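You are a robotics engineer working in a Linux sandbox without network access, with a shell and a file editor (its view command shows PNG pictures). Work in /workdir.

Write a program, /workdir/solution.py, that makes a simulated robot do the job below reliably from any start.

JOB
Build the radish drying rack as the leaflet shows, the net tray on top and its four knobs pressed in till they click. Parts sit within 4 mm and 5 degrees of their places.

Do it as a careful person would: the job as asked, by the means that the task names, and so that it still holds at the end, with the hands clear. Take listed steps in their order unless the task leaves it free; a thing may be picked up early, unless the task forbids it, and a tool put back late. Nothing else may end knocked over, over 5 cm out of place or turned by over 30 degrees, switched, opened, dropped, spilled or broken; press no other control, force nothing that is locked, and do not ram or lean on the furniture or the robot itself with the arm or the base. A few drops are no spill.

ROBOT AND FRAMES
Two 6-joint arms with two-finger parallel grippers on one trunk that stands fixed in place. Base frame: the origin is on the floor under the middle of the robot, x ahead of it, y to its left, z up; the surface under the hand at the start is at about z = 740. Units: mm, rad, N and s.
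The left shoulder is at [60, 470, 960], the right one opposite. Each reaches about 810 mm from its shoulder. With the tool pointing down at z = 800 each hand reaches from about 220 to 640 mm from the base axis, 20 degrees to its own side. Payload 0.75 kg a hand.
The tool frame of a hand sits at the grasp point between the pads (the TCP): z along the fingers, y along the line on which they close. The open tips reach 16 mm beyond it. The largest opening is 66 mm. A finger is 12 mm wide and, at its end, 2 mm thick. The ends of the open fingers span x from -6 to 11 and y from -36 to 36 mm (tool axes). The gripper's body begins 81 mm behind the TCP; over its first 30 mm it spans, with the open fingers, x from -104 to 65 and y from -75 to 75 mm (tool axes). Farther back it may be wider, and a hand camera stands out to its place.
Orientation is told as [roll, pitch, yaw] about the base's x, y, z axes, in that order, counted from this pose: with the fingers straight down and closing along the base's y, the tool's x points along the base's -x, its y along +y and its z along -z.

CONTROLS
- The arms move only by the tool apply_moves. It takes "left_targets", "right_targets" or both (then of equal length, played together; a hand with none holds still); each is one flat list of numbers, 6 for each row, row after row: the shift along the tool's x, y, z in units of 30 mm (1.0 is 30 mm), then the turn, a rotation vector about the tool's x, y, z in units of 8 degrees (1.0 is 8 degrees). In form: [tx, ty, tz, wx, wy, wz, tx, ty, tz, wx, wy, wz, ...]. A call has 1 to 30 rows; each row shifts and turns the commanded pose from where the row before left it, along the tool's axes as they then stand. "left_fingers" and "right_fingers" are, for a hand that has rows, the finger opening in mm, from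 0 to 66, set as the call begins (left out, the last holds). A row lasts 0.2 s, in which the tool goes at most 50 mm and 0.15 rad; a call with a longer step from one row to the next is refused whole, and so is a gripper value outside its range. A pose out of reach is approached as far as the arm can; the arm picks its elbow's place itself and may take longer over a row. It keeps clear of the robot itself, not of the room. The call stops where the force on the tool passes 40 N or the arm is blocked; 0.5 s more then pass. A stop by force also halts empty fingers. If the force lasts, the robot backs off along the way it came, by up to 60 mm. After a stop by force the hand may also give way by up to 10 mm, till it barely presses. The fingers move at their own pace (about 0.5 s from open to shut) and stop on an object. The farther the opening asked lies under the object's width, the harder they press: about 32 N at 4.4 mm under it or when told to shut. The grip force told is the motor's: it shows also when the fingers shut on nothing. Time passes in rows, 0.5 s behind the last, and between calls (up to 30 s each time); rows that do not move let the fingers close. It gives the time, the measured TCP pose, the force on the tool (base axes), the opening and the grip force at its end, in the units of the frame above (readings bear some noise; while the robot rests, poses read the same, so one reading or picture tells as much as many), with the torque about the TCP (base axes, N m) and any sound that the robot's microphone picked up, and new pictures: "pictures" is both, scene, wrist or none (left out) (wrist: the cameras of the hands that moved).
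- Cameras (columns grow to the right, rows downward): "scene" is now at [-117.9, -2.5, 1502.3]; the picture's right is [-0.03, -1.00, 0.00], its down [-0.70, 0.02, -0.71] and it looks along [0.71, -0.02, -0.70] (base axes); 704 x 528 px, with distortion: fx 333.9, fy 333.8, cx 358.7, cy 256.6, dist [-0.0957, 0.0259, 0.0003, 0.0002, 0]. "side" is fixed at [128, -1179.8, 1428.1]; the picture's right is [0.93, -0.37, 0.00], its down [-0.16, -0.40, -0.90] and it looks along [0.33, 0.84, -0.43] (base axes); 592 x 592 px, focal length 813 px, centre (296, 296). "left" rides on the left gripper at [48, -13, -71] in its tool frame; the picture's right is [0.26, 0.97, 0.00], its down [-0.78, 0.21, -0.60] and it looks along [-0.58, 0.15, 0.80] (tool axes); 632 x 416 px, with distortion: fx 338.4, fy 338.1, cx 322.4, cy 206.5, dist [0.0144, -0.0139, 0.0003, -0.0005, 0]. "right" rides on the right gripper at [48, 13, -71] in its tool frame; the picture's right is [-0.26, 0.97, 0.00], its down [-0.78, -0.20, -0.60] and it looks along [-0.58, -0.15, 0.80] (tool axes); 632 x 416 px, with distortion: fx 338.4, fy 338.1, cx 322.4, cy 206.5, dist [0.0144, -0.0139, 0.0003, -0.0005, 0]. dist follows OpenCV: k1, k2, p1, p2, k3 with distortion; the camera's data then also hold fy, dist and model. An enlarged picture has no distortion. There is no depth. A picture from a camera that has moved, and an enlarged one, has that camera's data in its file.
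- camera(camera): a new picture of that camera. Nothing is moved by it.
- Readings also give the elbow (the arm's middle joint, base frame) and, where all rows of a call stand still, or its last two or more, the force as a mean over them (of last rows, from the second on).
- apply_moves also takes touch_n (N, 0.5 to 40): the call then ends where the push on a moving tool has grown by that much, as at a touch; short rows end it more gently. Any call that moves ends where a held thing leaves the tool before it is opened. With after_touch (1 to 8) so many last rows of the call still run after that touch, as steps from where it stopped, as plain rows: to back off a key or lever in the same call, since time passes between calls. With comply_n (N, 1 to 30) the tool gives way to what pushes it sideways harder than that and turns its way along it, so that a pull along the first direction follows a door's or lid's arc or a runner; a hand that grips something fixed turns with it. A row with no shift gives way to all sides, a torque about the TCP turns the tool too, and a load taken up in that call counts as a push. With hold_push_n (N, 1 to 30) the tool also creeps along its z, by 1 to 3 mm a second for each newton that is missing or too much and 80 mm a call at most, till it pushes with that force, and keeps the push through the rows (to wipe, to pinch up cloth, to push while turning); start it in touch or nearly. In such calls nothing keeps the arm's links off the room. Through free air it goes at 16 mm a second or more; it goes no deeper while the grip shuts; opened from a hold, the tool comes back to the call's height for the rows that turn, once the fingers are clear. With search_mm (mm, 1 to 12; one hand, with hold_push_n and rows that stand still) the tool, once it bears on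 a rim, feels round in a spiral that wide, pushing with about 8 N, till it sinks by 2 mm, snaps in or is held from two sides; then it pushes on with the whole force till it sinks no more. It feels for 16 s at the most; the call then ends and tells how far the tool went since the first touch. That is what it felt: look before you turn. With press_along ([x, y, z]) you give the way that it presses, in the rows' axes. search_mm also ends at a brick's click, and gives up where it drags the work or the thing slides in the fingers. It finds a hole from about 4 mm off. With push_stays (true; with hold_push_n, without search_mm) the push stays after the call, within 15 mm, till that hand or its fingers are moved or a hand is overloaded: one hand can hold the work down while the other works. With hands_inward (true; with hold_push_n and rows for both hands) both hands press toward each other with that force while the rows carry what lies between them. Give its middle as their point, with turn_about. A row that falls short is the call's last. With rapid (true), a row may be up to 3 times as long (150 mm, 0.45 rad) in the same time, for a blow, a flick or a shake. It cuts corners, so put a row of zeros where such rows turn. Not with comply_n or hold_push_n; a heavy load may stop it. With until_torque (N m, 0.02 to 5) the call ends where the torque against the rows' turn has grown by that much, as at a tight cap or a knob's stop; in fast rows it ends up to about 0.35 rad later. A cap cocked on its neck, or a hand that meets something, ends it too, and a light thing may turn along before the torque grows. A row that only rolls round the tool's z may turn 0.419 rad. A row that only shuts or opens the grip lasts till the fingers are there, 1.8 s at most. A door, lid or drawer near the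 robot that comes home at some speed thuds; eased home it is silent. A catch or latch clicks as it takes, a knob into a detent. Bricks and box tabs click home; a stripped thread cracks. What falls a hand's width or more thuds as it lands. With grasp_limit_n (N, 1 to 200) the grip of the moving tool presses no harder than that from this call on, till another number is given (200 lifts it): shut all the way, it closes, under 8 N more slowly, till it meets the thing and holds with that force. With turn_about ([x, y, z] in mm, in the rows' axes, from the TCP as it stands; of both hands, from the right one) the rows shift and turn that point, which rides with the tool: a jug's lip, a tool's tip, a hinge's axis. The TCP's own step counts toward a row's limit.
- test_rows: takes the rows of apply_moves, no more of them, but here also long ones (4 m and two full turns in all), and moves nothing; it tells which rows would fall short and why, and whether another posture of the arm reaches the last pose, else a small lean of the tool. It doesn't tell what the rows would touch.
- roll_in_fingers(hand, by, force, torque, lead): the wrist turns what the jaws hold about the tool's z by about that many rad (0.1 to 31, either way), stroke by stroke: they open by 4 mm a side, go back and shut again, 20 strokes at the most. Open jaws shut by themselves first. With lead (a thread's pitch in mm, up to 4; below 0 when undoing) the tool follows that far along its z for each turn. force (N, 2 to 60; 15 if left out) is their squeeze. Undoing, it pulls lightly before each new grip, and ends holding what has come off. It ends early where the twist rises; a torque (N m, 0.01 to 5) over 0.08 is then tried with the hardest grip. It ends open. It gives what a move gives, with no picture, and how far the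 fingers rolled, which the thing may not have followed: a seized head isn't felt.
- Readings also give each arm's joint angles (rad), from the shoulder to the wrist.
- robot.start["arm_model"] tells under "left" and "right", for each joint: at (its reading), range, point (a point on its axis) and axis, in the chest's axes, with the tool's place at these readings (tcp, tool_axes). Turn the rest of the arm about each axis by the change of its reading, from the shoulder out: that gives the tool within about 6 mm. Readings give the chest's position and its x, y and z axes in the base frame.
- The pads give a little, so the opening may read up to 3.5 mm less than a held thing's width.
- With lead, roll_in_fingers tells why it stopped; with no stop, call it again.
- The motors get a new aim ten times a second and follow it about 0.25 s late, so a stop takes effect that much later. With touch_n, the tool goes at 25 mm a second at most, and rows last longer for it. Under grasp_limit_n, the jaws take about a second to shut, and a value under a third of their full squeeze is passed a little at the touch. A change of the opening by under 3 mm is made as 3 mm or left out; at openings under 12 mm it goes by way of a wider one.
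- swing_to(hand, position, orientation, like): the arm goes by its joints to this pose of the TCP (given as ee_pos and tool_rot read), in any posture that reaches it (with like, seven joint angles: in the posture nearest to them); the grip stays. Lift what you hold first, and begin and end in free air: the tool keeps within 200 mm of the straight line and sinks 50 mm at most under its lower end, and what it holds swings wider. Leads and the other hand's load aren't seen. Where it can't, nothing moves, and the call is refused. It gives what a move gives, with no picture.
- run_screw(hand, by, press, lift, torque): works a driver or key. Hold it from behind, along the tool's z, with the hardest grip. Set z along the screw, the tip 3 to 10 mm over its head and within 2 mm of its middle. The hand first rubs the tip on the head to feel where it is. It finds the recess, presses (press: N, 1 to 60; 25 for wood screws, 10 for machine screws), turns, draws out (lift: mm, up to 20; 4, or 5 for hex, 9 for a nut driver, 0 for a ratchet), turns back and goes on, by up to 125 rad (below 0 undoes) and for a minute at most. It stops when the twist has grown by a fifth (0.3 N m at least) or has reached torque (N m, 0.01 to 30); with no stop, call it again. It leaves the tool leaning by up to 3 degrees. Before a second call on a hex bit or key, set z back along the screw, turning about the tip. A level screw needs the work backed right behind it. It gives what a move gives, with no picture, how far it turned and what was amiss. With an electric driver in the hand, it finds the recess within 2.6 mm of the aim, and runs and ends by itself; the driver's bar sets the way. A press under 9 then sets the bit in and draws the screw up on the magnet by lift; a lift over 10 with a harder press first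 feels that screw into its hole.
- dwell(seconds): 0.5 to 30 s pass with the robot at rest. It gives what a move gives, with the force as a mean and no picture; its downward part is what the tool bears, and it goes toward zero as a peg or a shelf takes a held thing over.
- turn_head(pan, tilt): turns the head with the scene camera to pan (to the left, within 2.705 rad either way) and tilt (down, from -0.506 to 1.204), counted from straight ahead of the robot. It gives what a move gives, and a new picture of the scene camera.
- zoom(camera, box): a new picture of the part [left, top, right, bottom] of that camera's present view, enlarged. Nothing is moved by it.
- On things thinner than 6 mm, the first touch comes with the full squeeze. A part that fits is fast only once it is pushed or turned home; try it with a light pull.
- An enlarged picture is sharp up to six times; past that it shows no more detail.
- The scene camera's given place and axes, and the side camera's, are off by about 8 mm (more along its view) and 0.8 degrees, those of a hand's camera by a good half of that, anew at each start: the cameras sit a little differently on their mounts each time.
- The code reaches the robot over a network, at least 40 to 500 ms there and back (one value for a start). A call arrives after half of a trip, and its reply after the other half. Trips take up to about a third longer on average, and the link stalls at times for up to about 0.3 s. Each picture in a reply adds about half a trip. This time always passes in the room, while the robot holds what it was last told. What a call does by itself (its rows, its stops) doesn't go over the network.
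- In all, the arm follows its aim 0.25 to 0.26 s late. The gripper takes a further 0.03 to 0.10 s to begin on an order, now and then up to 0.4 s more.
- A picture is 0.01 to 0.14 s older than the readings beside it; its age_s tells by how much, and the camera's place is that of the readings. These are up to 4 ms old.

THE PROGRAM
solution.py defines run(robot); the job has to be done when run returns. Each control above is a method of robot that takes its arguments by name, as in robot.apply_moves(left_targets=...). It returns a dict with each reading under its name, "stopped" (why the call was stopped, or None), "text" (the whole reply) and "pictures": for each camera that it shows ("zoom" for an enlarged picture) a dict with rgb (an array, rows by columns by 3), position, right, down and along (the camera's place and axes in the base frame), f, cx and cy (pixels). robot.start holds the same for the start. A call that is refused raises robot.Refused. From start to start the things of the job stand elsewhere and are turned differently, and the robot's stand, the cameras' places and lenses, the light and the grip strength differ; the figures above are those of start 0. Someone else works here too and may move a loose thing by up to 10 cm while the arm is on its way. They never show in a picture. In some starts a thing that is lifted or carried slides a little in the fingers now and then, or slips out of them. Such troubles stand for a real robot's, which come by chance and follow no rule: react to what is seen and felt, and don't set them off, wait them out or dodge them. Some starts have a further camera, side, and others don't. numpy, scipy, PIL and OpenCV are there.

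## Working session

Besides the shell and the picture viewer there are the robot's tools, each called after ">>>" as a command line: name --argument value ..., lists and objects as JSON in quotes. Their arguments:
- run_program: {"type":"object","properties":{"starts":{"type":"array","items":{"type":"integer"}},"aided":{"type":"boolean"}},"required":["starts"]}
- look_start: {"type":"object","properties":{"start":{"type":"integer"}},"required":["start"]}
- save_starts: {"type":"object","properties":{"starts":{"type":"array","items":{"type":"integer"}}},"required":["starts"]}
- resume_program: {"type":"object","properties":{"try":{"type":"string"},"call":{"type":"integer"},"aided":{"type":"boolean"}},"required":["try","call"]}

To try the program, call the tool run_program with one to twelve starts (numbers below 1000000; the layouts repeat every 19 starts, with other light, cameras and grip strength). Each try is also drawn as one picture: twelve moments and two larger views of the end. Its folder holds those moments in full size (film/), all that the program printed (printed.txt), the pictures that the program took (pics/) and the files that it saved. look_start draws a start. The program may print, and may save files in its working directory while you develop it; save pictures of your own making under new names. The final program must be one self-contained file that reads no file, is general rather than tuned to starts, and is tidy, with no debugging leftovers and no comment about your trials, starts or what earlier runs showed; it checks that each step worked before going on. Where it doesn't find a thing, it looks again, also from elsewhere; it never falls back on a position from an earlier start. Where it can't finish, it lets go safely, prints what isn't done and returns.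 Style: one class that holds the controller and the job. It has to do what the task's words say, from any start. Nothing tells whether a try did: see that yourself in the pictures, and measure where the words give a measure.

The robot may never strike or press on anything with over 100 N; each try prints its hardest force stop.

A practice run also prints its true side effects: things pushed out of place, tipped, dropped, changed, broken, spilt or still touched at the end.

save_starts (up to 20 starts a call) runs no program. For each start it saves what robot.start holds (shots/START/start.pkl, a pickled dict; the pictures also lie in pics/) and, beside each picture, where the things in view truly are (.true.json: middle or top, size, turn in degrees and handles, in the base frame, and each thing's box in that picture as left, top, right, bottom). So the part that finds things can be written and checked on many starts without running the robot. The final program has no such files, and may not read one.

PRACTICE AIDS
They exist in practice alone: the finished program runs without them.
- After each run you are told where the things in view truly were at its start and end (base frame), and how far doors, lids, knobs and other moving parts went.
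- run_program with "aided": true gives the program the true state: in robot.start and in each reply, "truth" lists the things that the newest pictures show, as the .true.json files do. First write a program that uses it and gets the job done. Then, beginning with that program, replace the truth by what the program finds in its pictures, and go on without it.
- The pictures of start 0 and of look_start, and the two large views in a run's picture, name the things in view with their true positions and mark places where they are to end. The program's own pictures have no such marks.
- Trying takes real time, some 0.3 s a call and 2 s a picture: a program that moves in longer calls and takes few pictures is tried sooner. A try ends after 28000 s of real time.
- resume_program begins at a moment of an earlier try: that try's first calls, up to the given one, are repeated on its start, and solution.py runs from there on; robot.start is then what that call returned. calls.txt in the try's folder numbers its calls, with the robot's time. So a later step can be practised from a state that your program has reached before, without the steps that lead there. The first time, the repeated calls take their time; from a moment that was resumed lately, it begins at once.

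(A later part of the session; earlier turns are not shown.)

```bash
cd /workdir; cat src/g_plans.py src/f_room.py
```

```text
# ---------------------------------------------------------------- grips and plans

BACK_OFF, HOVER = 45.0, 30.0
SPINS = [pose(turn=about_z(angle)) for angle in np.radians(np.arange(0, 360, 15))]
TCP, FINGERTIP = np.zeros(3), np.array([6, 0, 16.2])
FAIR_COST = 5.0
DICE = np.random.default_rng(0)


def alike(kind, T):
    """The poses in which a part looks as it does at T."""
    return [T @ spin for spin in (SPINS[::12] if kind in TRAYS else SPINS)]


def pinch(place, heading, tilt, room):
    """The hand that pinches at place and reaches no farther than room below it; tilt in degrees."""
    R = leaning(heading, tilt)
    corner = max(-R[2, 0] * (x - 1.5) for x in (-5, 9))
    return pose(place, R) @ pose((-1.5, 0, -max(2.0, 16.2 + (room - corner) / R[2, 2])))


def opening_for(load):
    """How wide the fingers open round a load that has its pose in the hand."""
    if load.kind in TRAYS:
        return 28.0
    return min(66.0, 2 * np.abs(carry(load.T, SKINS[load.kind])[:, 1]).max() + (19 if load.kind == "post" else 13))


def grasps(thing, makeshift):
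    """Ways to take a thing where it is: for each, its cost and the hand poses that give the same hold.

    Makeshift ways pinch a knob askew; they serve only to lay it elsewhere.
    """
    T, kind = world(thing), thing.kind
    if kind in TRAYS:
        walls = [((x, 68 * s, WALL_TOP), 0, (x / 40) ** 2) for s in (-1, 1) for x in (0, -30, 30, -60, 60)]
        walls += [((110 * s, y, WALL_TOP), np.pi / 2, 0.6 + (y / 40) ** 2) for s in (-1, 1) for y in (0, -30, 30)]
        return [(cost + abs(tilt) / 40, [T @ pinch(place, heading + flip, tilt, WALL_TOP - FLOOR_TOP - 3)])
                for place, heading, cost in walls for flip in (0, np.pi) for tilt in (0, 12, -12, 24, -24, 36, -33, 44)]
    if is_lying(thing):
        ways = [(0, 9.5 if kind == "knob" else 42, tilt)
                for tilt in (-38, -33, -25, -12, 0, 12, 25, 33, 39, 45, 50, 54)]
        if kind == "knob" and makeshift:
            ways += [(skew, 9.5 if abs(skew) < 60 else 3.7, tilt)
                     for skew in range(-75, 91, 15) if skew for tilt in (0, 25, 39, 45, 50)]
        axis, room = bearing(T[:, 2]), WIDTHS[kind] / 2 - 2.2
        return [(FAIR_COST * (skew != 0), [pinch(carry(T, middle * UP), axis + np.radians(skew) + flip, tilt, room)])
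                for skew, middle, tilt in ways for flip in (0, np.pi)]
    height = 9.5 if kind == "knob" else 46
    T = T if T[2, 2] > 0 else T @ pose(KNOB_HEAD * UP, TOOL_DOWN)
    return [(abs(tilt - 20) / 40, [T @ spin @ pinch(height * UP, 0, tilt, height - 2.2) for spin in SPINS])
            for tilt in (0, 10, 18, 26, 34, 42, 50, -20, -35)]


def posture_cost(q):
    """Grows near the joints' limits and with a twisted wrist."""
    room = np.minimum(q - JOINT_LOW, JOINT_HIGH - q)
    return (0.06 / (room + 0.04)).sum() + 0.3 * abs(q[3]) + 0.05 * abs(q[5])


def best_station(arm, poses, points, load, whim=0.0):
    """Of the hand poses for taking or leaving a load, the cheapest that can be come to and left: (cost, pose).

    With some whim it is not always the same one.
    """
    reachable, opening = [], opening_for(load) if load else 0
    for T in poses:
        if T[2, 2] > 0.25 or np.linalg.norm(T[:3, 3] - arm.shoulder) > 800:
            continue
        joints = []
        for P in (T, shifted(T, HOVER * UP), T @ pose(-BACK_OFF * UP)):
            joints.append(joints_for(arm, P, 0.035))
            if joints[-1] is None:
                break
        else:
            strain = max(0.0, (shoulder_load(joints[0], load) - EASY_LOAD) / 700) ** 2
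            glare = 4 * max(0.0, (T @ arm.camera.T)[2, 2] + 0.25)  # a camera that looks upward sees little
            reachable.append((max(map(posture_cost, joints)) + strain + glare + whim * DICE.random(), T, joints))
    best = (np.inf, None)
    for cost, T, (at, above, behind) in sorted(reachable, key=lambda r: r[0]):
        if cost >= best[0]:
            break
        gap = clearance(arm, at, points, opening, low=True)
        if gap > 3:
            gap = min(gap, clearance(arm, behind, points, opening), clearance(arm, above, points, opening) + 3)
        if gap > 3:
            best = min(best, (cost + max(0.0, 12 / gap - 0.6), T), key=lambda b: b[0])
    return best


def best_leaving(arm, kind, hold, goal, points, whim=0.0):
    """The cheapest hand pose for leaving a part at goal, given its pose in the hand: (cost, pose)."""
    return best_station(arm, [T @ inverse(hold) for T in alike(kind, goal)], points, part(kind, hold), whim)


def takings(arms, thing, points, makeshift=False):
    """The ways to take a thing that are open among these points, each with cost, arm and hold; the cheapest first."""
    holders = [arm for arm in arms if arm.held is thing]
    ways = [SimpleNamespace(cost=0.0, thing=thing, arm=arm, hold=thing.T) for arm in holders]
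    for (cost, poses), arm in itertools.product([] if holders else grasps(thing, makeshift), arms):
        more, T = best_station(arm, poses, points, part(thing.kind, inverse(poses[0]) @ world(thing)))
        if T is not None:
            ways.append(SimpleNamespace(cost=cost + more, thing=thing, arm=arm, hold=inverse(T) @ world(thing)))
    return sorted(ways, key=lambda way: way.cost)


def best_move(ways, goal, points, whim=0.0):
    """Of the ways to take a thing, the cheapest for leaving it at goal; with some whim, not always the same one."""
    best = SimpleNamespace(cost=np.inf)
    for way in ways:
        cost = way.cost + whim * DICE.random()
        if cost < best.cost:
            cost += best_leaving(way.arm, way.thing.kind, way.hold, goal, points)[0]
        if cost < best.cost:
            best = SimpleNamespace(**vars(way) | {"cost": cost})
    return best


def gap_around(T, points):
    """How far the points stay, seen from above, from a tray at T."""
    beyond = np.abs(carry(inverse(T), points)[:, :2]) - SHAPES[TRAYS[0]].high[:2]
    return np.linalg.norm(beyond.clip(0), axis=1).min(initial=1000)


def sweep(start, goal, step):
    """The poses of a tray that slides from start to goal by the shorter turn, step mm apart at its corners."""
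    turn = wrap(2 * (bearing(goal[:, 0]) - bearing(start[:, 0]))) / 2
    shift = goal[:3, 3] - start[:3, 3]
    count = int((np.linalg.norm(shift) + 130 * abs(turn)) / step) + 2
    return [pose(start[:3, 3] + share * shift, about_z(share * turn) @ start[:3, :3])
            for share in np.linspace(0, 1, count)]


def in_the_way(poses, points, gap):
    """Whether a tray that goes through these poses comes nearer to the points than gap, and than it starts."""
    gaps = [gap_around(T, points) for T in poses]
    return min(gaps) < min(gap, gaps[0] - 0.5) or gaps[-1] < gap


def best_slide(ways, goal, points):
    """Of the ways to take a tray, the cheapest for sliding it to goal."""
    best = SimpleNamespace(cost=np.inf)
    for way in ways:
        cost = way.cost
        for T in sweep(world(way.thing), goal, 50)[:0:-1]:
            if cost < best.cost:
                more = best_station(way.arm, [T @ inverse(way.hold)], points, part(way.thing.kind, way.hold))[0]
                cost = max(cost, way.cost + more)
        if cost < best.cost:
            best = SimpleNamespace(**vars(way) | {"cost": cost})
    return best


def site_cost(arms, T, points):
    """How awkward it is to build the rack at T among these points."""
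    corners, gap = carry(T, CORNERS), gap_around(T, points)
    reach = np.min([np.linalg.norm((corners - arm.shoulder)[:, :2], axis=1) for arm in arms], axis=0).max()
    if gap < 8 or reach > 690:
        return np.inf
    return max(0, reach - 590) / 25 + max(0, 390 - corners[:, 0].min()) / 30 + max(0, 70 / gap - 1.5)


def building_costs(arms, T, ways, points):
    """The costs of bringing each tray, given the ways to take it, and each knob to a rack at T."""
    built = rack(T, len(TRAYS))
    for kind in TRAYS[::-1]:
        level = built.index(of_kind(built, kind)[0])
        if kind in ways:
            bring = best_move if level else best_slide
            yield bring(ways[kind], world(built[level]), np.r_[points, skins(built[:level])]).cost
    hold = inverse(pinch(9.5 * UP, 0, 65, 9))
    for corner in CORNERS:
        goal = world(built[-1]) @ pose(corner)
        yield min(best_leaving(arm, "knob", hold, goal, np.r_[points, skins(built)])[0] for arm in arms)


def same_stand(A, B):
    """Whether trays at these poses stand alike."""
    return np.abs(np.sort(carry(A, CORNERS), 0) - np.sort(carry(B, CORNERS), 0)).max() < 15


def ordered_corners(tray):
    """A tray's corners, the two on the left first and of each two the far one first."""
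    corners = sorted(CORNERS, key=lambda corner: -carry(world(tray), corner)[1])
    return [corner for two in (corners[:2], corners[2:])
            for corner in sorted(two, key=lambda corner: -carry(world(tray), corner)[0])]


# ---------------------------------------------------------------- room to move

SAFE_GAP = 25.0
PLATFORM = np.array([(x, y, z) for y in range(-700, 701, 14)
                     for x, z in ((190, 790), (190, 820), (190, 850), (160, 850), (130, 850), (100, 850))], float)


def obstacles(things, fence):
    """Points that the arms keep clear of."""
    return np.concatenate([PLATFORM, fence, skins(things)])


def fence_round(cells):
    """Points that wall in these cells of the plan, as far as they lie at the back of the table."""
    rim = PLAN[cells & grown(~cells, CELL) & (PLAN[..., 0] > 600)][::3]
    return np.concatenate([np.c_[rim, np.full(len(rim), TABLE_Z + height)] for height in range(10, 280, 24)])


def clearance(arm, q, points, width, load=None, low=False):
    """The least gap from the arm at q and its load to the points or the table; if low, the tips may near the table."""
    T = hand_pose(arm, q)
    solids = [(solid, T) for solid in HAND_BODY]
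    for side, finger in zip((-1, 1), arm.fingers):
        solids += [(solid, T @ pose((0, side * width / 2, 0))) for solid in finger.shape.solids]
    gaps = [carry(P, edges)[..., 2].min() - TABLE_Z for (_, edges, _), P in solids]
    if low:
        gaps[len(HAND_BODY):] = [13 + 3.3 * gap for gap in gaps[len(HAND_BODY):]]
    if load is not None:
        solids.append((BOXES[load.kind], T @ load.T))
        gaps.append(carry(T @ load.T, SKINS[load.kind])[:, 2].min() - TABLE_Z)
    elbow, wrist = arm.shoulder + elbow_and_wrist(q)
    along = ((points - elbow) @ (wrist - elbow) / FOREARM ** 2).clip(0, 1)
    gaps.append(np.linalg.norm(points - elbow - np.outer(along, wrist - elbow), axis=1).min() - 45)
    points = points[np.linalg.norm(points - T[:3, 3], axis=1) < 280]
    if len(points):
        for (planes, _, _), P in solids:
            normals = planes[:, :3] @ P[:3, :3].T
            gaps.append((normals @ points.T + (planes[:, 3] - normals @ P[:3, 3])[:, None]).max(0).min())
    return min(gaps)


def raised(arm, q, level, pull):
    """The joints for the same hand, lifted to a level and drawn toward the shoulder, further if need be."""
    T = hand_pose(arm, q)
    inward = unit((arm.shoulder - T[:3, 3]) * (1, 1, 0))
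    for more in range(0, 200, 30):
        found = joints_for(arm, shifted(T, max(0, level - T[2, 3]) * UP + (pull + more) * inward))
        if found is not None:
            return found
    return q


def route(arm, goal, points):
    """A path of joint vectors to goal, as low and direct as the points allow; None if all would touch."""
    def gap(q):
        return clearance(arm, q, points, arm.width, arm.held)

    ends = [(hand_pose(arm, q)[:3, 3], gap(q)) for q in (arm.q, goal)]
    low = min(place[2] for place, _ in ends)
    detours = sorted(itertools.product(range(0, 361, 40), (0, 70, 140)), key=lambda d: d[0] + 1.3 * d[1])
    best, best_lack = None, 0.7 * SAFE_GAP
    for lift, pull in detours:
        stops = [arm.q] + [raised(arm, q, low + lift, pull) for q in (arm.q, goal)] + [goal]
        lack = 0.0
        for q in (q for a, b in zip(stops, stops[1:]) for q in joint_line(a, b, 22, eased=False)):
            place = hand_pose(arm, q)[:3, 3]
            wanted = min([SAFE_GAP] + [free + 0.2 * np.linalg.norm(place - end) - 3 for end, free in ends])
            found = gap(q)
            lack = max(lack, SAFE_GAP * (wanted - found) / max(wanted, 4.0))
            if lack >= best_lack:
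                break
        if lack < best_lack:
            best, best_lack = stops, lack
        if lack <= 0:
            break
    if best is None:
        return None
    return [q for a, b in zip(best, best[1:]) if np.abs(a - b).max() > 1e-4 for q in joint_line(a, b)] + [goal]
```

```bash
cd /workdir; cat src/0_head.py src/a_geometry.py src/b_shapes.py src/d_parts.py
```

```text
"""Builds the radish drying rack: drip tray, posts, slatted tray, posts, net tray, knobs.

The parts are found by fitting their shapes to the edges in the pictures. Lengths are in mm,
angles in rad unless a name or a note says degrees.
"""

import contextlib
import itertools
from types import SimpleNamespace

import cv2
import numpy as np
from scipy.optimize import least_squares
from scipy.spatial import ConvexHull, KDTree
from scipy.spatial.transform import Rotation

TABLE_Z = 740.0


# ---------------------------------------------------------------- poses

UP = np.array([0.0, 0.0, 1.0])
TOOL_DOWN = np.diag([-1.0, 1.0, -1.0])


def pose(place=(0, 0, 0), turn=None):
    """A 4 x 4 pose from a place and a rotation matrix."""
    T = np.eye(4)
    T[:3, 3] = place
    if turn is not None:
        T[:3, :3] = turn
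    return T


def inverse(T):
    return pose(-T[:3, :3].T @ T[:3, 3], T[:3, :3].T)


def carry(T, points):
    """Points of the frame T, told in the frame that T is told in."""
    return np.asarray(points, float) @ T[:3, :3].T + T[:3, 3]


def rotation(vector):
    return cv2.Rodrigues(np.asarray(vector, float))[0]


def rotation_vector(R):
    return Rotation.from_matrix(R).as_rotvec()


def about_z(angle):
    c, s = np.cos(angle), np.sin(angle)
    return np.array([[c, -s, 0], [s, c, 0], [0, 0, 1]])


def about_y(angle):
    c, s = np.cos(angle), np.sin(angle)
    return np.array([[c, 0, s], [0, 1, 0], [-s, 0, c]])


def twist(step):
    """The pose for a shift and a rotation vector."""
    return pose(step[:3], rotation(step[3:]))


def untwist(T):
    return np.r_[T[:3, 3], rotation_vector(T[:3, :3])]


def shifted(T, by):
    return pose(T[:3, 3] + by, T[:3, :3])


def unit(v):
    return v / np.maximum(np.linalg.norm(v, axis=-1, keepdims=True), 1e-9)


def wrap(angle):
    return (angle + np.pi) % (2 * np.pi) - np.pi


def bearing(v):
    return np.arctan2(v[1], v[0])


def angle_between(a, b):
    """In degrees."""
    return np.degrees(np.arccos(np.clip(unit(a) @ unit(b), -1, 1)))


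def spread(shift, turn):
    """Six standard deviations from millimetres and degrees (one number or three each)."""
    return np.r_[np.ones(3) * shift, np.radians(np.ones(3) * turn)] + 1e-6


def frame(T, parent=None, shape=None, **more):
    """A node of the scene, equal only to itself: a pose in its parent's frame, and perhaps a shape."""
    return SimpleNamespace(identity=object(), T=T, parent=parent, shape=shape, **more)


def world(node):
    return node.T if node.parent is None else world(node.parent) @ node.T


def lineage(node):
    return [] if node is None else [node] + lineage(node.parent)


def family(nodes, elder):
    """Of these nodes, the elder and all that it bears."""
    return [node for node in nodes if elder in lineage(node)]


def place_of(node):
    return world(node)[:3, 3]


def attach(node, parent):
    """Hangs a node on another parent without moving it."""
    T = world(node)
    node.parent, node.T = parent, T if parent is None else inverse(world(parent)) @ T


# ---------------------------------------------------------------- shapes

TABLE, BAMBOO, BROWN, BOARD, HOLE, METAL, NET, RED, DARK, ROOM = range(10)
COLOURS = np.array([(95, 118, 135), (175, 140, 85), (135, 90, 60), (88, 60, 48), (42, 24, 14),
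                    (160, 160, 158), (55, 115, 70), (155, 40, 35), (36, 36, 36), (165, 162, 152)], float)


def lathe(profile, x=0.0, y=0.0):
    """Bands of a turned solid; the profile's (radius, z, material) run upward along its outside."""
    return [(x, y, r0, z0, r1, z1, m) for (r0, z0, m), (r1, z1, _) in zip(profile, profile[1:])]


def hull(corners, material):
    """A convex solid: its face planes, its edges and its material."""
    corners = np.array(corners, float)
    solid = ConvexHull(corners)
    planes, edges = solid.equations, []
    for face, neighbours in enumerate(solid.neighbors):
        for k, other in enumerate(neighbours):
            if other > face and planes[face, :3] @ planes[other, :3] < 0.99:
                edges.append(corners[np.delete(solid.simplices[face], k)])
    return np.unique(planes.round(6), axis=0), np.array(edges), material


def block(xs, ys, zs, material):
    return hull(list(itertools.product(xs, ys, zs)), material)


def shape(bands=(), hulls=(), hidden=(), fine=()):
    """A shape of turned bands and convex solids; hidden solids give no edges, fine ones only from near by."""
    bands = np.array(bands, float).reshape(-1, 7)
    rings = np.unique(np.r_[bands[:, :4], bands[:, [0, 1, 4, 5]]], axis=0)
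    rings = rings[rings[:, 2] > 0]
    solids = [*hulls, *hidden, *fine]
    rim = np.c_[rings[:, 2], rings[:, 2], 0 * rings[:, 2]]
    extent = np.concatenate([rings[:, [0, 1, 3]] - rim, rings[:, [0, 1, 3]] + rim]
                            + [edges.reshape(-1, 3) for _, edges, _ in solids])
    lines, details = (np.concatenate([np.zeros((0, 2, 3))] + [solid[1] for solid in some]) for some in (hulls, fine))
    return SimpleNamespace(bands=bands, rings=rings, lines=lines, details=details, solids=solids,
                           low=extent.min(0), high=extent.max(0))


def cast_shape(form, origin, rays):
    """Distance, material and normal where unit rays from origin first meet a shape."""
    count = len(rays)
    reach, material, normal = np.full(count, np.inf), np.zeros(count, int), np.zeros((count, 3))
    every = np.arange(count)

    def take(t, m, n):
        nearer = t < reach
        reach[nearer], material[nearer], normal[nearer] = t[nearer], m[nearer], n[nearer]

    if len(form.bands):
        x, y, r0, z0, r1, z1, kind = form.bands.T
        ox, oy, oz = origin[0] - x, origin[1] - y, origin[2] - z0
        dx, dy, dz = rays[:, :1], rays[:, 1:2], rays[:, 2:]
        flat = z0 == z1
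        slope = (r1 - r0) / np.where(flat, 1, z1 - z0)
        radius = r0 + slope * oz
        a = dx * dx + dy * dy - (slope * dz) ** 2
        b = ox * dx + oy * dy - radius * slope * dz
        root = np.sqrt(b * b - a * (ox * ox + oy * oy - radius ** 2))
        t = np.where(flat, -oz / dz, (-b - np.sign(z1 - z0) * root) / a)
        px, py = ox + t * dx, oy + t * dy
        r = np.hypot(px, py)
        share = np.where(flat, (r - r0) / (r1 - r0), (oz + t * dz) / (z1 - z0))
        t = np.where((t > 0) & (share >= 0) & (share <= 1), t, np.inf)
        k = t.argmin(1)
        out = (z1 - z0)[k] / r[every, k]
        take(t[every, k], kind[k].astype(int),
             unit(np.c_[px[every, k] * out, py[every, k] * out, (r0 - r1)[k]]))
    for planes, _, kind in form.solids:
        rate = rays @ planes[:, :3].T
        t = -(planes[:, :3] @ origin + planes[:, 3]) / rate
        entries = np.where(rate < 0, t, -np.inf)
        k = entries.argmax(1)
        entry = entries[every, k]
        hit = (entry > 0) & (entry < np.where(rate > 0, t, np.inf).min(1))
        take(np.where(hit, entry, np.inf), np.full(count, kind), planes[k, :3])
    return reach, material, normal


def cast(things, origin, rays):
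    """As cast_shape for a whole scene on the table; also tells which thing is met (-1: none)."""
    with np.errstate(all="ignore"):
        reach = np.where(rays[:, 2] < 0, (TABLE_Z - 3 - origin[2]) / rays[:, 2], 1e6)
        material, normal = np.full(len(rays), TABLE), np.tile(UP, (len(rays), 1))
        owner = np.full(len(rays), -1)
        for number, thing in enumerate(things):
            T, form = world(thing), thing.shape
            start, local = carry(inverse(T), origin), rays @ T[:3, :3]
            a, b = (form.low - 0.1 - start) / local, (form.high + 0.1 - start) / local
            near = np.flatnonzero(np.maximum(np.minimum(a, b).max(1), 0) < np.maximum(a, b).min(1))
            if len(near):
                t, m, n = cast_shape(form, start, local[near])
                nearer = t < np.where(owner[near] < 0, np.inf, reach[near])
                k = near[nearer]
                reach[k], material[k], owner[k] = t[nearer], m[nearer], number
                normal[k] = n[nearer] @ T[:3, :3].T
    return reach, material, normal, owner


def outline(form, eye, pitch):
    """Points and tangents along a shape's edges and silhouettes, pitch radians apart for the eye."""
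    x, y, r0, z0, r1, z1, _ = form.bands[form.bands[:, 3] < form.bands[:, 5]].T
    ex, ey = eye[0] - x, eye[1] - y
    cosine = (r0 + (r1 - r0) / (z1 - z0) * (eye[2] - z0)) / np.maximum(np.hypot(ex, ey), 1e-6)
    lines = [form.lines, form.details] if np.linalg.norm(eye) < 350 else [form.lines]
    for side in (1, -1):
        phi = np.arctan2(ey, ex) + side * np.arccos(np.clip(cosine, -1, 1))
        ends = [np.c_[x + r * np.cos(phi), y + r * np.sin(phi), z] for r, z in ((r0, z0), (r1, z1))]
        lines.append(np.stack(ends, 1)[np.abs(cosine) < 1])
    points, tangents = [np.zeros((0, 3))], [np.zeros((0, 3))]
    for a, b in np.concatenate(lines):
        count = int(round(np.linalg.norm(b - a) / (pitch * np.linalg.norm((a + b) / 2 - eye))))
        points.append(a + np.outer((np.arange(count) + 0.5) / max(count, 1), b - a))
        tangents.append(np.tile(unit(b - a), (count, 1)))
    for x, y, r, z in form.rings:
        count = max(6, int(3 * np.pi * r / (pitch * np.linalg.norm(eye - (x, y, z)))))
        phi = (np.arange(count) + 0.3) * 2 * np.pi / count
        points.append(np.c_[x + r * np.cos(phi), y + r * np.sin(phi), np.full(count, z)])
        tangents.append(np.c_[-np.sin(phi), np.cos(phi), np.zeros(count)])
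    return np.concatenate(points), np.concatenate(tangents)


# ---------------------------------------------------------------- the kit

TRAY_HEIGHT, POST_BODY, PEG = 32.0, 58.0, 12.0
TIER = TRAY_HEIGHT + POST_BODY
WALL_TOP, FLOOR_TOP = 27.1, 7.7
POST_RADIUS, KNOB_RADIUS, KNOB_HEAD = 9.47, 11.65, 19.15
CORNERS = [np.array([x, y, TRAY_HEIGHT]) for x in (-110, 110) for y in (-68, 68)]
HOLES = [np.array([x, 0, 16.0]) for x in range(-120, 121, 48)]
FLOORS = {"drip tray": METAL, "slatted tray": BAMBOO, "net tray": NET}
TRAYS = list(FLOORS)
COUNTS = {"post": 8, "knob": 4, "board": 2} | dict.fromkeys(TRAYS, 1)
WIDTHS = {"post": 2 * POST_RADIUS, "knob": 2 * KNOB_RADIUS} | dict.fromkeys(TRAYS, 8.0)
WEIGHTS = {"post": 0.15, "knob": 0.1} | dict.fromkeys(TRAYS, 2.0)  # N; the table bears the rest of the drip tray
LOWER_PEG = [(0, -11.8, BAMBOO), (4.7, -11.8, BAMBOO), (5.9, -10.6, BAMBOO)]


def tray_shape(floor):
    bush = [(0, 0, BROWN), (13.42, 0, BROWN), (13.42, 31.8, BROWN), (7.7, 31.8, BROWN),
            (6.15, 30.5, HOLE), (6.15, 18.8, HOLE), (0, 18.8, HOLE)]
    walls = [block((-101, 101), (y - 4, y + 4), (4.1, WALL_TOP), BAMBOO) for y in (-68, 68)]
    walls += [block((x - 4, x + 4), (-59, 59), (4.1, WALL_TOP), BAMBOO) for x in (-110, 110)]
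    bands = [band for x, y, _ in CORNERS for band in lathe(bush, x, y)]
    if floor != BAMBOO:
        return shape(bands, walls + [block((-106, 106), (-64, 64), (4, FLOOR_TOP), floor)])
    slats = [block((x - 5.9, x + 5.9), (-64, 64), (4.85, FLOOR_TOP), floor) for x in 17.63 * np.arange(-5, 6)]
    return shape(bands, walls, fine=slats)


def post_shape():
    half = LOWER_PEG + [(5.9, 0, BAMBOO), (POST_RADIUS, 0, BAMBOO)]
    return shape(lathe(half + [(r, POST_BODY - z, m) for r, z, m in half[::-1]]))


def knob_shape():
    head = [(5.9, 0), (10.9, 0), (KNOB_RADIUS, 3.6), (KNOB_RADIUS, 14.15), (9.05, KNOB_HEAD), (0, KNOB_HEAD)]
    return shape(lathe(LOWER_PEG + [(r, z, RED) for r, z in head]))


def board_shape():
    holes = [band for x, _, z in HOLES for band in lathe([(6.43, z + 0.05, HOLE), (0, z + 0.05, HOLE)], x)]
    return shape(holes, [block((-142, 142), (-20, 20), (0, 16), BOARD)])


def skin(form, pitch=7.0):
    """Points spread over a shape's edges and round faces."""
    points = [np.linspace(a, b, int(np.linalg.norm(b - a) / pitch) + 2) for a, b in [*form.lines, *form.details]]
    for x, y, r0, z0, r1, z1, _ in form.bands:
        for r, z in np.linspace((r0, z0), (r1, z1), int(abs(z1 - z0) / pitch) + 2):
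            phi = np.linspace(0, 2 * np.pi, int(r) + 2)
            points.append(np.c_[x + r * np.cos(phi), y + r * np.sin(phi), np.full(len(phi), z)])
    points = np.concatenate(points)
    points = points[np.argsort(-points[:, 2], kind="stable")]
    return points[np.unique(np.round(points / 5), axis=0, return_index=True)[1]]


SHAPES = {kind: tray_shape(floor) for kind, floor in FLOORS.items()}
SHAPES.update({"post": post_shape(), "knob": knob_shape(), "board": board_shape()})
SKINS = {kind: skin(form) for kind, form in SHAPES.items()}
SKINS["board"] = np.r_[SKINS["board"], [(x, y, 16) for x in range(-135, 136, 9) for y in (-14, -7, 0, 7, 14)]]
BOXES = {kind: block(*zip(form.low, form.high), DARK) for kind, form in SHAPES.items()}


def part(kind, T, parent=None):
    """A part; trays and boards have their origin underneath, posts and knobs above the lower peg."""
    return frame(T, parent, SHAPES[kind], kind=kind)


def of_kind(things, *kinds):
    return [thing for thing in things if thing.kind in kinds]


def skins(things):
    return np.concatenate([np.zeros((0, 3))] + [carry(world(thing), SKINS[thing.kind]) for thing in things])


def foot(thing):
    """The point of a part that meets its seat first."""
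    return np.zeros(3) if thing.kind in TRAYS else -PEG * UP


def grip_on(post):
    """The point on the axis of a post in a hand at which it is held."""
    return inverse(post.T)[2, 3] * UP


def fastener(tray):
    """The kind of part that goes into a tray's corners."""
    return "knob" if tray.kind == TRAYS[-1] else "post"


def rack(T, tiers):
    """The parts of a rack that stands at T and is built up to so many trays, the top one last."""
    things = [part(TRAYS[0], T)]
    for kind in TRAYS[1:tiers]:
        below = things[-1]
        things += [part("post", pose(corner), below) for corner in CORNERS] + [part(kind, pose(TIER * UP), below)]
    return things


def laid(place, heading):
    """The pose of a post or knob that lies with its top toward heading."""
    return pose(place, about_z(heading) @ about_y(np.pi / 2))


def resting_poses(kind, spot):
    """Poses in which a part lies at a spot on the table."""
    if kind in TRAYS:
        return [pose(spot, about_z(turn)) for turn in np.radians((90, 45, 135, 0))]
    return [laid(spot + WIDTHS[kind] / 2 * UP, heading) for heading in np.radians((180, 90, -90, 0))]


def set_down(kind, T):
    """The pose T, raised or lowered till the part touches the table."""
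    return shifted(T, (TABLE_Z - carry(T, SKINS[kind])[:, 2].min()) * UP)


def top_tray(things, base):
    return max(of_kind(family(things, base), *TRAYS), key=lambda tray: TRAYS.index(tray.kind))


def standing_in(things, tray, corner):
    """The post or knob in a tray's corner, or None."""
    return next((t for t in things if t.parent is tray and np.linalg.norm(t.T[:3, 3] - corner) < 10), None)


def is_lying(thing):
    return abs(world(thing)[2, 2]) < 0.7


def leeway(thing, shift, turn):
    """The spread of a thing that may have shifted and turned on what it rests on."""
    return spread((0, shift, shift), (4 * turn, 0, 0)) if is_lying(thing) else spread((shift, shift, 0), (0, 0, turn))
```

```bash
cd /workdir; cat src/c_vision.py src/dd_search.py
```

```text
# ---------------------------------------------------------------- pictures

TINT = np.array([[1 / 6, 1 / 6, 1 / 6], [1, -1, 0], [0, 1, -1]], np.float32)


def tint(rgb):
    """Log brightness and two log colour ratios: steps in these hardly depend on the light."""
    return np.log(np.asarray(rgb, np.float32) + 8) @ TINT.T


def make_view(picture, camera):
    """A picture without distortion, with its lens, taken from the node camera."""
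    f, cx, cy = picture["f"], picture["cx"] - 0.5, picture["cy"] - 0.5
    rgb = np.ascontiguousarray(picture["rgb"])
    lens = np.array([[f, 0, cx], [0, f, cy], [0, 0, 1]])
    if picture.get("dist") is not None:
        raw = np.array([[f, 0, cx], [0, picture.get("fy", f), cy], [0, 0, 1]])
        rgb = cv2.undistort(rgb, raw, np.asarray(picture["dist"], float), None, lens)
    rgb = cv2.GaussianBlur(rgb.astype(np.float32), (0, 0), 0.6)
    return SimpleNamespace(rgb=rgb, f=f, centre=np.array([cx, cy]), camera=camera,
                           size=np.array(rgb.shape[1::-1]))


def stitch(tiles):
    """One picture from enlarged pictures of the same camera."""
    f = max(tile["f"] for tile in tiles)
    spans = [(np.array([(0, 0), tile["rgb"].shape[1::-1]]) - (tile["cx"], tile["cy"])) * f / tile["f"]
             for tile in tiles]
    low, high = np.min(spans, (0, 1)), np.max(spans, (0, 1))
    size = (high - low).astype(int)
    rgb = np.zeros((size[1], size[0], 3), np.uint8)
    for tile, (corner, _) in zip(tiles, spans):
        scale = f / tile["f"]
        warp = np.c_[scale * np.eye(2), corner - low + (scale - 1) / 2]
        cv2.warpAffine(np.ascontiguousarray(tile["rgb"]), warp, tuple(size), rgb, borderMode=cv2.BORDER_TRANSPARENT)
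    return {"rgb": rgb, "f": f, "cx": -low[0], "cy": -low[1]}


def camera_pose(picture):
    axes = np.column_stack([picture["right"], picture["down"], picture["along"]])
    return pose(picture["position"], Rotation.from_matrix(axes).as_matrix())


def project(view, points):
    """Pixels of points in the base frame; what lies behind the camera falls far outside."""
    local = carry(inverse(world(view.camera)), points)
    pixels = view.centre + view.f * local[..., :2] / np.maximum(local[..., 2:], 1e-3)
    return np.where(local[..., 2:] > 5, pixels, -1e4)


def sight_rays(view, pixels):
    local = np.c_[(pixels - view.centre) / view.f, np.ones(len(pixels))]
    return unit(local @ world(view.camera)[:3, :3].T)


def inside(view, pixels, margin=3):
    return np.all((pixels > margin) & (pixels < view.size - 1 - margin), axis=-1)


def sample(image, pixels):
    """Values of an image at a two-dimensional array of pixels."""
    return cv2.remap(image, pixels.astype(np.float32), None, cv2.INTER_LINEAR,
                     borderMode=cv2.BORDER_REPLICATE)


def visible_edges(view, things, wanted, pitch=6):
    """For each wanted thing, the edge points that should show in a view and the step across each."""
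    eye = place_of(view.camera)
    found = []
    for thing in wanted:
        T = world(thing)
        points, tangents = outline(thing.shape, carry(inverse(T), eye), pitch / view.f)
        pixels = project(view, carry(T, points))
        keep = inside(view, pixels)
        if keep.any():
            along = unit(project(view, carry(T, (points + 0.1 * tangents)[keep])) - pixels[keep])
            found.append((thing, points[keep], pixels[keep], along[:, ::-1] * (1, -1),
                          np.linalg.norm(carry(T, points[keep]) - eye, axis=1)))
    if not found:
        return []
    pixels, across, distance = (np.concatenate([f[k] for f in found]) for k in (2, 3, 4))
    clear = cast(things, eye, sight_rays(view, pixels))[0] > distance - 1.0
    rays = sight_rays(view, np.concatenate([pixels[clear] + k * across[clear] for k in (-1.6, 1.6, -0.4, 0.4)]))
    reach, material, normal, owner = cast(things, eye, rays)
    material[(owner < 0) & (np.abs(eye + reach[:, None] * rays)[:, :2].max(1) > 900)] = ROOM
    looks = tint(COLOURS[material] * (0.62 + 0.38 * normal[:, 2:].clip(0, 1))).reshape(4, -1, 3)
    steps = np.zeros((len(pixels), 3), np.float32)
    step = looks[1] - looks[0]
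    alone = np.linalg.norm(looks[3] - looks[2] - step, axis=1) < 0.1 + 0.25 * np.linalg.norm(step, axis=1)
    plain = (material.reshape(4, -1)[0] == BAMBOO) & (material.reshape(4, -1)[1] == BAMBOO)
    steps[clear] = step * (alone & ~plain)[:, None]
    groups, first = [], 0
    for thing, points, _, normals, _ in found:
        step = steps[first:first + len(points)]
        first += len(points)
        keep = np.linalg.norm(step, axis=1) > 0.16
        trust = np.ones_like(step)  # where the colours differ clearly, brightness counts little
        trust[:, 0] = np.interp(np.linalg.norm(step[:, 1:], axis=1), (0.25, 0.45), (1, 0.2))
        if keep.any():
            groups.append(SimpleNamespace(view=view, thing=thing, points=points[keep], across=normals[keep],
                                          step=(step * trust)[keep], trust=trust[keep, None]))
    return groups


def edge_pixels(group):
    return project(group.view, carry(world(group.thing), group.points))


def find_edges(group, reach):
    """Looks across each edge for its step, up to reach pixels off; sets where, and how surely."""
    pixels, count = edge_pixels(group), len(group.points)
    offsets = np.arange(-reach - 3, reach + 4)
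    along = group.across[:, None, ::-1] * (1, -1)
    line = pixels[:, None] + offsets[:, None] * group.across[:, None]
    profile = sum(sample(group.view.rgb, line + k * along) for k in (-1.5, 0, 1.5)) / 3
    looks, size = tint(profile), np.linalg.norm(group.step, axis=1)[:, None]
    change = group.trust * (looks[:, 4:] + looks[:, 3:-1] - looks[:, 1:-3] - looks[:, :-4]) / 2
    match = np.einsum("nsc,nc->ns", change, group.step) / size
    score = match * (match / np.maximum(np.linalg.norm(change, axis=2), 1e-6)).clip(0) ** 2 / size
    peak = (score[:, 1:-1] >= score[:, :-2]) & (score[:, 1:-1] >= score[:, 2:])
    score = np.minimum(score[:, 1:-1] * peak, 0.7) / 0.7
    best = (score * (1 - 0.5 * np.abs(offsets[3:-3]) / (reach + 1))).argmax(1)
    every = np.arange(count)
    window = profile[every[:, None], best[:, None] + np.arange(7)]
    slope = np.einsum("nsc,nc->ns", np.diff(window, axis=1), window[:, 5] - window[:, 1])
    slope = (slope - 0.3 * slope[:, 1:5].max(1, keepdims=True)).clip(0) * (0, 1, 1, 1, 1, 0)
    offset = offsets[best + 3] + slope @ (np.arange(6) - 2.5) / np.maximum(slope.sum(1), 1e-6)
    group.found = pixels + offset[:, None] * group.across
    group.weight = np.where(score[every, best] > 0.25, score[every, best], 0) * inside(group.view, group.found)


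def edge_motion(group, nodes):
    """How the edge pixels move with a small twist of each node: points x 2 x 6 per node."""
    camera = world(group.view.camera)
    points = carry(world(group.thing), group.points)
    x, y, z = carry(inverse(camera), points).T
    lens = np.stack([np.c_[1 / z, 0 * z, -x / z ** 2], np.c_[0 * z, 1 / z, -y / z ** 2]], 1)
    lens = group.view.f * lens @ camera[:3, :3].T
    motion = np.zeros((len(points), 2, 6 * len(nodes)))
    for k, node in enumerate(nodes):
        sign = (node in lineage(group.thing)) - (node in lineage(group.view.camera))
        if sign:
            T = world(node)
            shift = sign * lens @ T[:3, :3]
            motion[:, :, 6 * k:6 * k + 3] = shift
            motion[:, :, 6 * k + 3:6 * k + 6] = np.cross(carry(inverse(T), points)[:, None], shift)
    return motion


def edge_gaps(group):
    return np.einsum("nc,nc->n", group.found - edge_pixels(group), group.across)


def likely_steps(groups, nodes, sigma, count=3):
    """Searches the nodes' doubt for the twists that lay the most edges on steps in the pictures."""
    skip = max(1, sum(len(g.points) for g in groups) // 250)
    motion = np.concatenate([edge_motion(g, nodes)[::skip] for g in groups]) * sigma
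    _, strength, ways = np.linalg.svd(motion.reshape(-1, len(sigma)), full_matrices=False)
    strength = strength[:3] / np.sqrt(len(motion))
    if strength[0] < 2:
        return [np.zeros(len(sigma))]
    cell = max(2.5, (np.prod(np.maximum(5 * strength, 2.5)) / 6000) ** (1 / 3))
    axes = [np.arange(-int(2.6 * s / cell), int(2.6 * s / cell) + 1) * cell / max(s, 1e-6) for s in strength]
    grid = np.array(list(itertools.product(*axes)))
    grid = grid[np.linalg.norm(grid, axis=1) < 3.0]
    shifts = np.einsum("nck,gk->ngc", motion @ ways[:3].T, grid)
    score, first, blurred = np.zeros(len(grid)), 0, {}
    for g in groups:
        if id(g.view) not in blurred:
            blurred[id(g.view)] = tint(cv2.GaussianBlur(g.view.rgb, (0, 0), cell / 2.5))
        pixels, step, across = edge_pixels(g)[::skip], g.step[::skip], g.across[::skip, None]
        at = pixels[:, None] + shifts[first:first + len(pixels)]
        first += len(pixels)
        looks = blurred[id(g.view)]
        change = g.trust[::skip] * (sample(looks, at + cell * across) - sample(looks, at - cell * across))
        size = np.linalg.norm(step, axis=1)[:, None]
        match = np.einsum("ngc,nc->ng", change, step) / size
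        score += ((match / np.maximum(0.6 * size, np.linalg.norm(change, axis=2))).clip(0) ** 2).sum(0)
    score *= 1 - 0.02 * (grid ** 2).sum(1)
    steps = []
    while len(steps) < count and score.max() > 0:
        best = score.argmax()
        steps.append(grid[best] @ ways[:3] * sigma)
        apart = np.linalg.norm((grid - grid[best]) * strength, axis=1) > 3 * cell
        score = score * apart * (score > 0.75 * score[best])
    return steps or [np.zeros(len(sigma))]


def refine(groups, nodes, priors, sigma, reaches):
    """Draws the nodes' poses onto the edges found, with ever shorter reach."""
    information = np.eye(len(sigma))
    for reach in reaches:
        for group in groups:
            find_edges(group, reach)
        slopes = np.concatenate([np.einsum("nck,nc->nk", edge_motion(g, nodes), g.across) for g in groups])
        slopes *= sigma
        sure = np.concatenate([g.weight for g in groups])
        gaps = np.concatenate([edge_gaps(g) for g in groups])
        off = np.concatenate([untwist(inverse(prior) @ n.T) for n, prior in zip(nodes, priors)]) / sigma
        step = np.zeros(len(sigma))
        for scale in (0.6, 0.4, 0.3, 0.3):
            weight = sure / (1 + ((gaps - slopes @ step) / (scale * reach)) ** 2) ** 2 / (1 + reach / 2) ** 2
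            information = slopes.T @ (weight[:, None] * slopes) + np.eye(len(sigma))
            step = np.linalg.solve(information, slopes.T @ (weight * gaps) - off)
        for k, node in enumerate(nodes):
            node.T = node.T @ twist((step * sigma)[6 * k:6 * k + 6])
    return np.sqrt(np.diag(np.linalg.inv(information))) * sigma


def agreement(groups, things=None, within=1.3):
    """The share of these things' (or all) edge points that lie on edges found, and their number."""
    good = [(g.weight > 0) & (np.abs(edge_gaps(g)) < within) for g in groups if things is None or g.thing in things]
    good = np.concatenate(good + [np.zeros(0, bool)])
    return (good.mean() if len(good) else 0.0), len(good)


def fit(views, things, free, wanted=None, search=True):
    """Moves the free nodes, pairs of node and spread, till the wanted things lie on the pictures.

    Gives the edges with what was found for them, and the doubt that is left for each node.
    """
    nodes, sigma = [node for node, _ in free], np.concatenate([s for _, s in free])
    priors = [node.T for node in nodes]

    def edges(pitch):
        return [g for v in views for g in visible_edges(v, things, things if wanted is None else wanted, pitch)]

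    groups = edges(10)
    if not groups:
        return [], sigma.reshape(-1, 6)
    results = []
    for step in likely_steps(groups, nodes, sigma) if search else [0 * sigma]:
        for k, node in enumerate(nodes):
            node.T = priors[k] @ twist(step[6 * k:6 * k + 6])
        refine(groups, nodes, priors, sigma, (10, 7, 4, 3))
        results.append((agreement(groups)[0], [node.T for node in nodes]))
    for node, T in zip(nodes, max(results, key=lambda result: result[0])[1]):
        node.T = T
    groups = edges(6)
    if not groups:
        return [], sigma.reshape(-1, 6)
    return groups, refine(groups, nodes, priors, sigma, (5, 3, 2, 2)).reshape(-1, 6)


# ---------------------------------------------------------------- finding the parts

CELL = 4.0
PLAN = np.stack(np.meshgrid(np.arange(170, 960, CELL), np.arange(-800, 801, CELL), indexing="ij"), -1)
MIDDLE = (np.abs(PLAN[..., 0] - 520) < 240) & (np.abs(PLAN[..., 1]) < 520)
LOOKS = np.array([(0, 0, 0), (-0.1, 0.35, 0.5), (-0.25, 0.46, 0.42), (-0.3, 0.42, 0.28), (-0.6, 0.5, 0.45),
                  (0.05, 0.17, 0.12), (-0.15, -0.41, 0.46), (-0.25, 1.0, 0.16), (-0.55, 0.17, 0.12)], np.float32)
LOOK_SPREAD = np.array([0.25, 0.11, 0.1], np.float32)
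WOOD = [BAMBOO, BROWN, BOARD, HOLE]


def plan_pixels(view, height):
    """Where the cells of the plan, at a height above the table, lie in a view."""
    return project(view, np.dstack([PLAN, np.full(PLAN.shape[:2], TABLE_Z + height)]))


def balance(view):
    """Adds to a view its tints, told against the table's."""
    looks, pixels = tint(cv2.GaussianBlur(view.rgb, (0, 0), 0.8)), plan_pixels(view, 0)
    middle = sample(looks, pixels)[MIDDLE & inside(view, pixels)]
    bluer = middle[:, 1:].sum(1) <= np.percentile(middle[:, 1:].sum(1), 50)
    view.looks = looks - np.median(middle[bluer], axis=0)
    return view


def materials_at(view, pixels):
    """For each of an array of pixels, the share in which it looks like each material."""
    gaps = (((sample(view.looks, pixels)[:, :, None] - LOOKS) / LOOK_SPREAD) ** 2).sum(-1)
    shares = np.exp((gaps.min(-1, keepdims=True) - gaps) / 2)
    return shares / shares.sum(-1, keepdims=True) * inside(view, pixels)[..., None]


def table_cells(view):
    """The cells of the plan that show the bare table, and all that lie on the table."""
    bare = materials_at(view, plan_pixels(view, 0))[..., TABLE] > 0.5
    _, patches = cv2.connectedComponents(grown(~grown(~bare, 10), 10).astype(np.uint8))
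    top = np.isin(patches, patches[MIDDLE]) & (patches > 0)
    rim = cv2.convexHull(np.argwhere(top)[:, ::-1].astype(np.int32))
    return bare, cv2.fillConvexPoly(np.zeros(top.shape, np.uint8), rim, 1) > 0


def grown(mask, by, cell=CELL):
    """A mask widened by so many mm."""
    return cv2.distanceTransform((~mask).astype(np.uint8), cv2.DIST_L2, 3) <= by / cell


def covered(view, things, height):
    """The cells of the plan that these things cover in the view."""
    rays = sight_rays(view, plan_pixels(view, height).reshape(-1, 2))
    return (cast(things, place_of(view.camera), rays)[3] >= 0).reshape(PLAN.shape[:2])


def clutter(view, things, bare):
    """The cells of the plan that show something large besides the table and these things."""
    return grown(~grown(bare | covered(view, things, 0), 28), 28)


def material_plan(view, things, height):
    """The materials' shares at a height above the table, apart from these things."""
    return materials_at(view, plan_pixels(view, height)) * ~covered(view, things, height)[..., None]


def best_outline(layers, table):
    """The pose on the table that best fits a pattern of rectangular bands, each (plan, outer, inner half sizes)."""
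    cells = np.stack(np.meshgrid(*[CELL * np.arange(-46, 47)] * 2, indexing="ij"), -1)
    best = (-np.inf, None)
    for angle in np.radians(np.arange(-90, 90, 5)):
        local, score = np.abs(cells @ about_z(angle)[:2, :2]), 10.0 * table
        for plan, outer, inner in layers:
            band = (np.all(local < outer, -1) & ~np.all(local < inner, -1)).astype(np.float32)
            score += cv2.filter2D(plan.astype(np.float32), -1, band / band.sum(), borderType=cv2.BORDER_CONSTANT)
        place = PLAN.reshape(-1, 2)[score.argmax()]
        best = max(best, (score.max(), pose((*place, TABLE_Z), about_z(angle))), key=lambda b: b[0])
    return best[1]


def seek_tray(view, things, table, kind, height):
    """The likeliest pose on the table above which this tray stands at a height."""
    plan = material_plan(view, things, height + 22)
    wood = plan[..., [BAMBOO, BROWN]].sum(-1)
    floor = plan[..., {METAL: [METAL, DARK], BAMBOO: WOOD, NET: [NET]}[FLOORS[kind]]].sum(-1)
    layers = [(wood, (115, 73), (105, 63)), (floor, (92, 50), 0), (-0.4 * wood, (148, 106), (138, 96))]
    return best_outline(layers, table)


def seek_board(view, things, table):
    """The likeliest pose of a peg board that is not among these things."""
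    plan = material_plan(view, things, 16)
    wood = plan[..., WOOD].sum(-1) - 0.5 * plan[..., BAMBOO] + 0.5 * plan[..., [METAL, DARK]].sum(-1)  # it may glare
    layers = [(wood, (142, 19), 0), (0.5 * (plan[..., TABLE] - wood), (168, 46), (156, 34))]
    return best_outline(layers, ~grown(~table, 40))


def likeliest(view, things, guesses):
    """Of guesses, each a list of things, the one that makes the scene most like the view."""
    extent = project(view, skins(sum(guesses, [])))
    low, high = extent.min(0).clip(0, view.size), extent.max(0).clip(0, view.size) + 1
    step = max(1.5, np.sqrt(np.prod(high - low) / 6000))
    pixels = np.mgrid[low[0]:high[0]:step, low[1]:high[1]:step].reshape(2, -1).T
    eye, rays = place_of(view.camera), sight_rays(view, pixels)
    seen = sample(view.looks, pixels[None])[0]
    depth, behind, _, _ = cast(things, eye, rays)
    misses = []
    for guess in guesses:
        reach, material, _, owner = cast(guess, eye, rays)
        material = np.where((owner >= 0) & (reach < depth + 3), material, behind)
        misses.append(np.minimum((((seen - LOOKS[material]) / LOOK_SPREAD) ** 2).sum(1), 16).sum())
    return guesses[int(np.argmin(misses))]


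def borne_out(view, things, guess):
    """Draws a guess, whose first thing bears the others, onto the view; tells whether its edges are there."""
    groups, _ = fit([view], things + guess, [(guess[0], leeway(guess[0], 6, 3))], wanted=guess)
    share, count = agreement(groups)
    return share > 0.55 and count > 8


def sharpest(view, things, guesses):
    """Of guesses, each a list of things that are well placed, the one with which most edges are found."""
    scores = []
    for guess in guesses:
        groups = visible_edges(view, things + guess, things + guess, 3)
        for group in groups:
            find_edges(group, 2)
        share, count = agreement(groups, within=1.8)
        scores.append((share - 0.45) * count)
    return guesses[int(np.argmax(scores))]


def occupants(view, things, holder, kind, seats, choose):
    """The posts or knobs that stand in a holder's seats; choose tells which of some guesses is best."""
    guesses = [part(kind, pose(seat), holder) for seat in seats]
    present = list(guesses)
    for guess in sorted(guesses, key=lambda g: -place_of(g)[0]) * 2:
        present = [other for other in present if other is not guess]
        present += choose(view, things + present, [[], [guess]])
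    return present


def find_trays(view, table, kinds):
    """The trays of these kinds: stacked on their posts as far as the rack is built, or loose."""
    things = []
    for tier, kind in reversed(list(enumerate(TRAYS))):
        if kind not in kinds or of_kind(things, kind):
            continue
        guesses = [[part(kind, seek_tray(view, things, table, kind, 0))]]
        if tier:
            guesses.append(rack(seek_tray(view, things, table, kind, tier * TIER), tier + 1))
        guesses = [guess for guess in guesses if borne_out(view, things, guess)]
        if guesses:
            things += likeliest(view, things, guesses)
    return things


def find_board(view, things, table, known):
    """One more peg board with its posts, or nothing; at a known pose it may also be hidden."""
    def with_posts(board):
        return [board] + occupants(view, things + [board], board, "post", HOLES, likeliest)

    sought, guesses = seek_board(view, things, table), []
    known = [T for T in known if all(np.linalg.norm((T - b.T)[:3, 3]) > 120 for b in of_kind(things, "board"))]
    for k, T in enumerate(known + [sought @ pose((shift, 0, 0)) for shift in (0, -48, 48)]):
        board = part("board", T)
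        if borne_out(view, things, with_posts(board)):
            guesses.append(with_posts(board))
        elif k < len(known):
            guesses.append(with_posts(part("board", T)))
    return likeliest(view, things, guesses + [[]]) if guesses else []


def find_kit(view, table, kinds, boards):
    """The trays of these kinds and the boards, last seen at these poses, with the posts and knobs in them."""
    things = find_trays(view, table, kinds)
    for _ in range(COUNTS["board"]):
        things += find_board(view, things, table, boards)
    for base in of_kind(things, TRAYS[0]):
        top = top_tray(things, base)
        things += occupants(view, things, top, fastener(top), CORNERS, sharpest)
    return things


def strange_patches(view, things, materials, least):
    """Rays to the patches of these materials, over least mm², that the things do not account for; largest first."""
    eye = place_of(view.camera)
    step = 3.0 * view.f / (1.3 * (eye[2] - TABLE_Z))
    pixels = np.mgrid[0:view.size[0]:step, 0:view.size[1]:step].T
    expected = cast(things, eye, sight_rays(view, pixels.reshape(-1, 2)))[1].reshape(pixels.shape[:2])
    strange = materials_at(view, pixels)[..., materials].sum(-1) > 0.6
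    strange &= ~grown(np.isin(expected, materials), 4.5, 3.0)
    _, _, stats, centres = cv2.connectedComponentsWithStats(strange.astype(np.uint8))
    areas = 9 * stats[:, cv2.CC_STAT_AREA]
    return sight_rays(view, step * centres[[k for k in np.argsort(-areas) if k and least < areas[k] < 25 * least]])


def find_stray(view, things, table, kind):
    """One more post or knob that lies on the table, a tray or a board, or nothing."""
    materials, middle, least = ([RED], 7.0, 90) if kind == "knob" else (WOOD, POST_BODY / 2, 250)
    eye, radius = place_of(view.camera), WIDTHS[kind] / 2
    levels = {0, 16} | {round(place_of(tray)[2] - TABLE_Z + FLOOR_TOP) for tray in of_kind(things, *TRAYS)}
    for ray in strange_patches(view, things, materials, least):
        guesses = [[]]
        for level in levels:
            place = eye + ray * (TABLE_Z + level + radius - eye[2]) / ray[2]
            below = cast(things, place, unit(np.array([(0.3, 0.2, -1), (-0.3, -0.2, -1), (0.2, -0.3, -1)])))[0].min()
            if np.abs(PLAN[table] - place[:2]).max(1).min() < CELL and below < 1.07 * radius + 5:
                guesses += [[part(kind, laid(place, heading) @ pose((0, 0, -middle)))]
                            for heading in np.radians(np.arange(0, 360, 20))]
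                if kind == "knob":
                    guesses.append([part(kind, pose(place + (KNOB_HEAD - radius) * UP, TOOL_DOWN))])
        found = likeliest(view, things, guesses) if guesses[1:] else []
        if found and borne_out(view, things, found):
            return found
    return []
```

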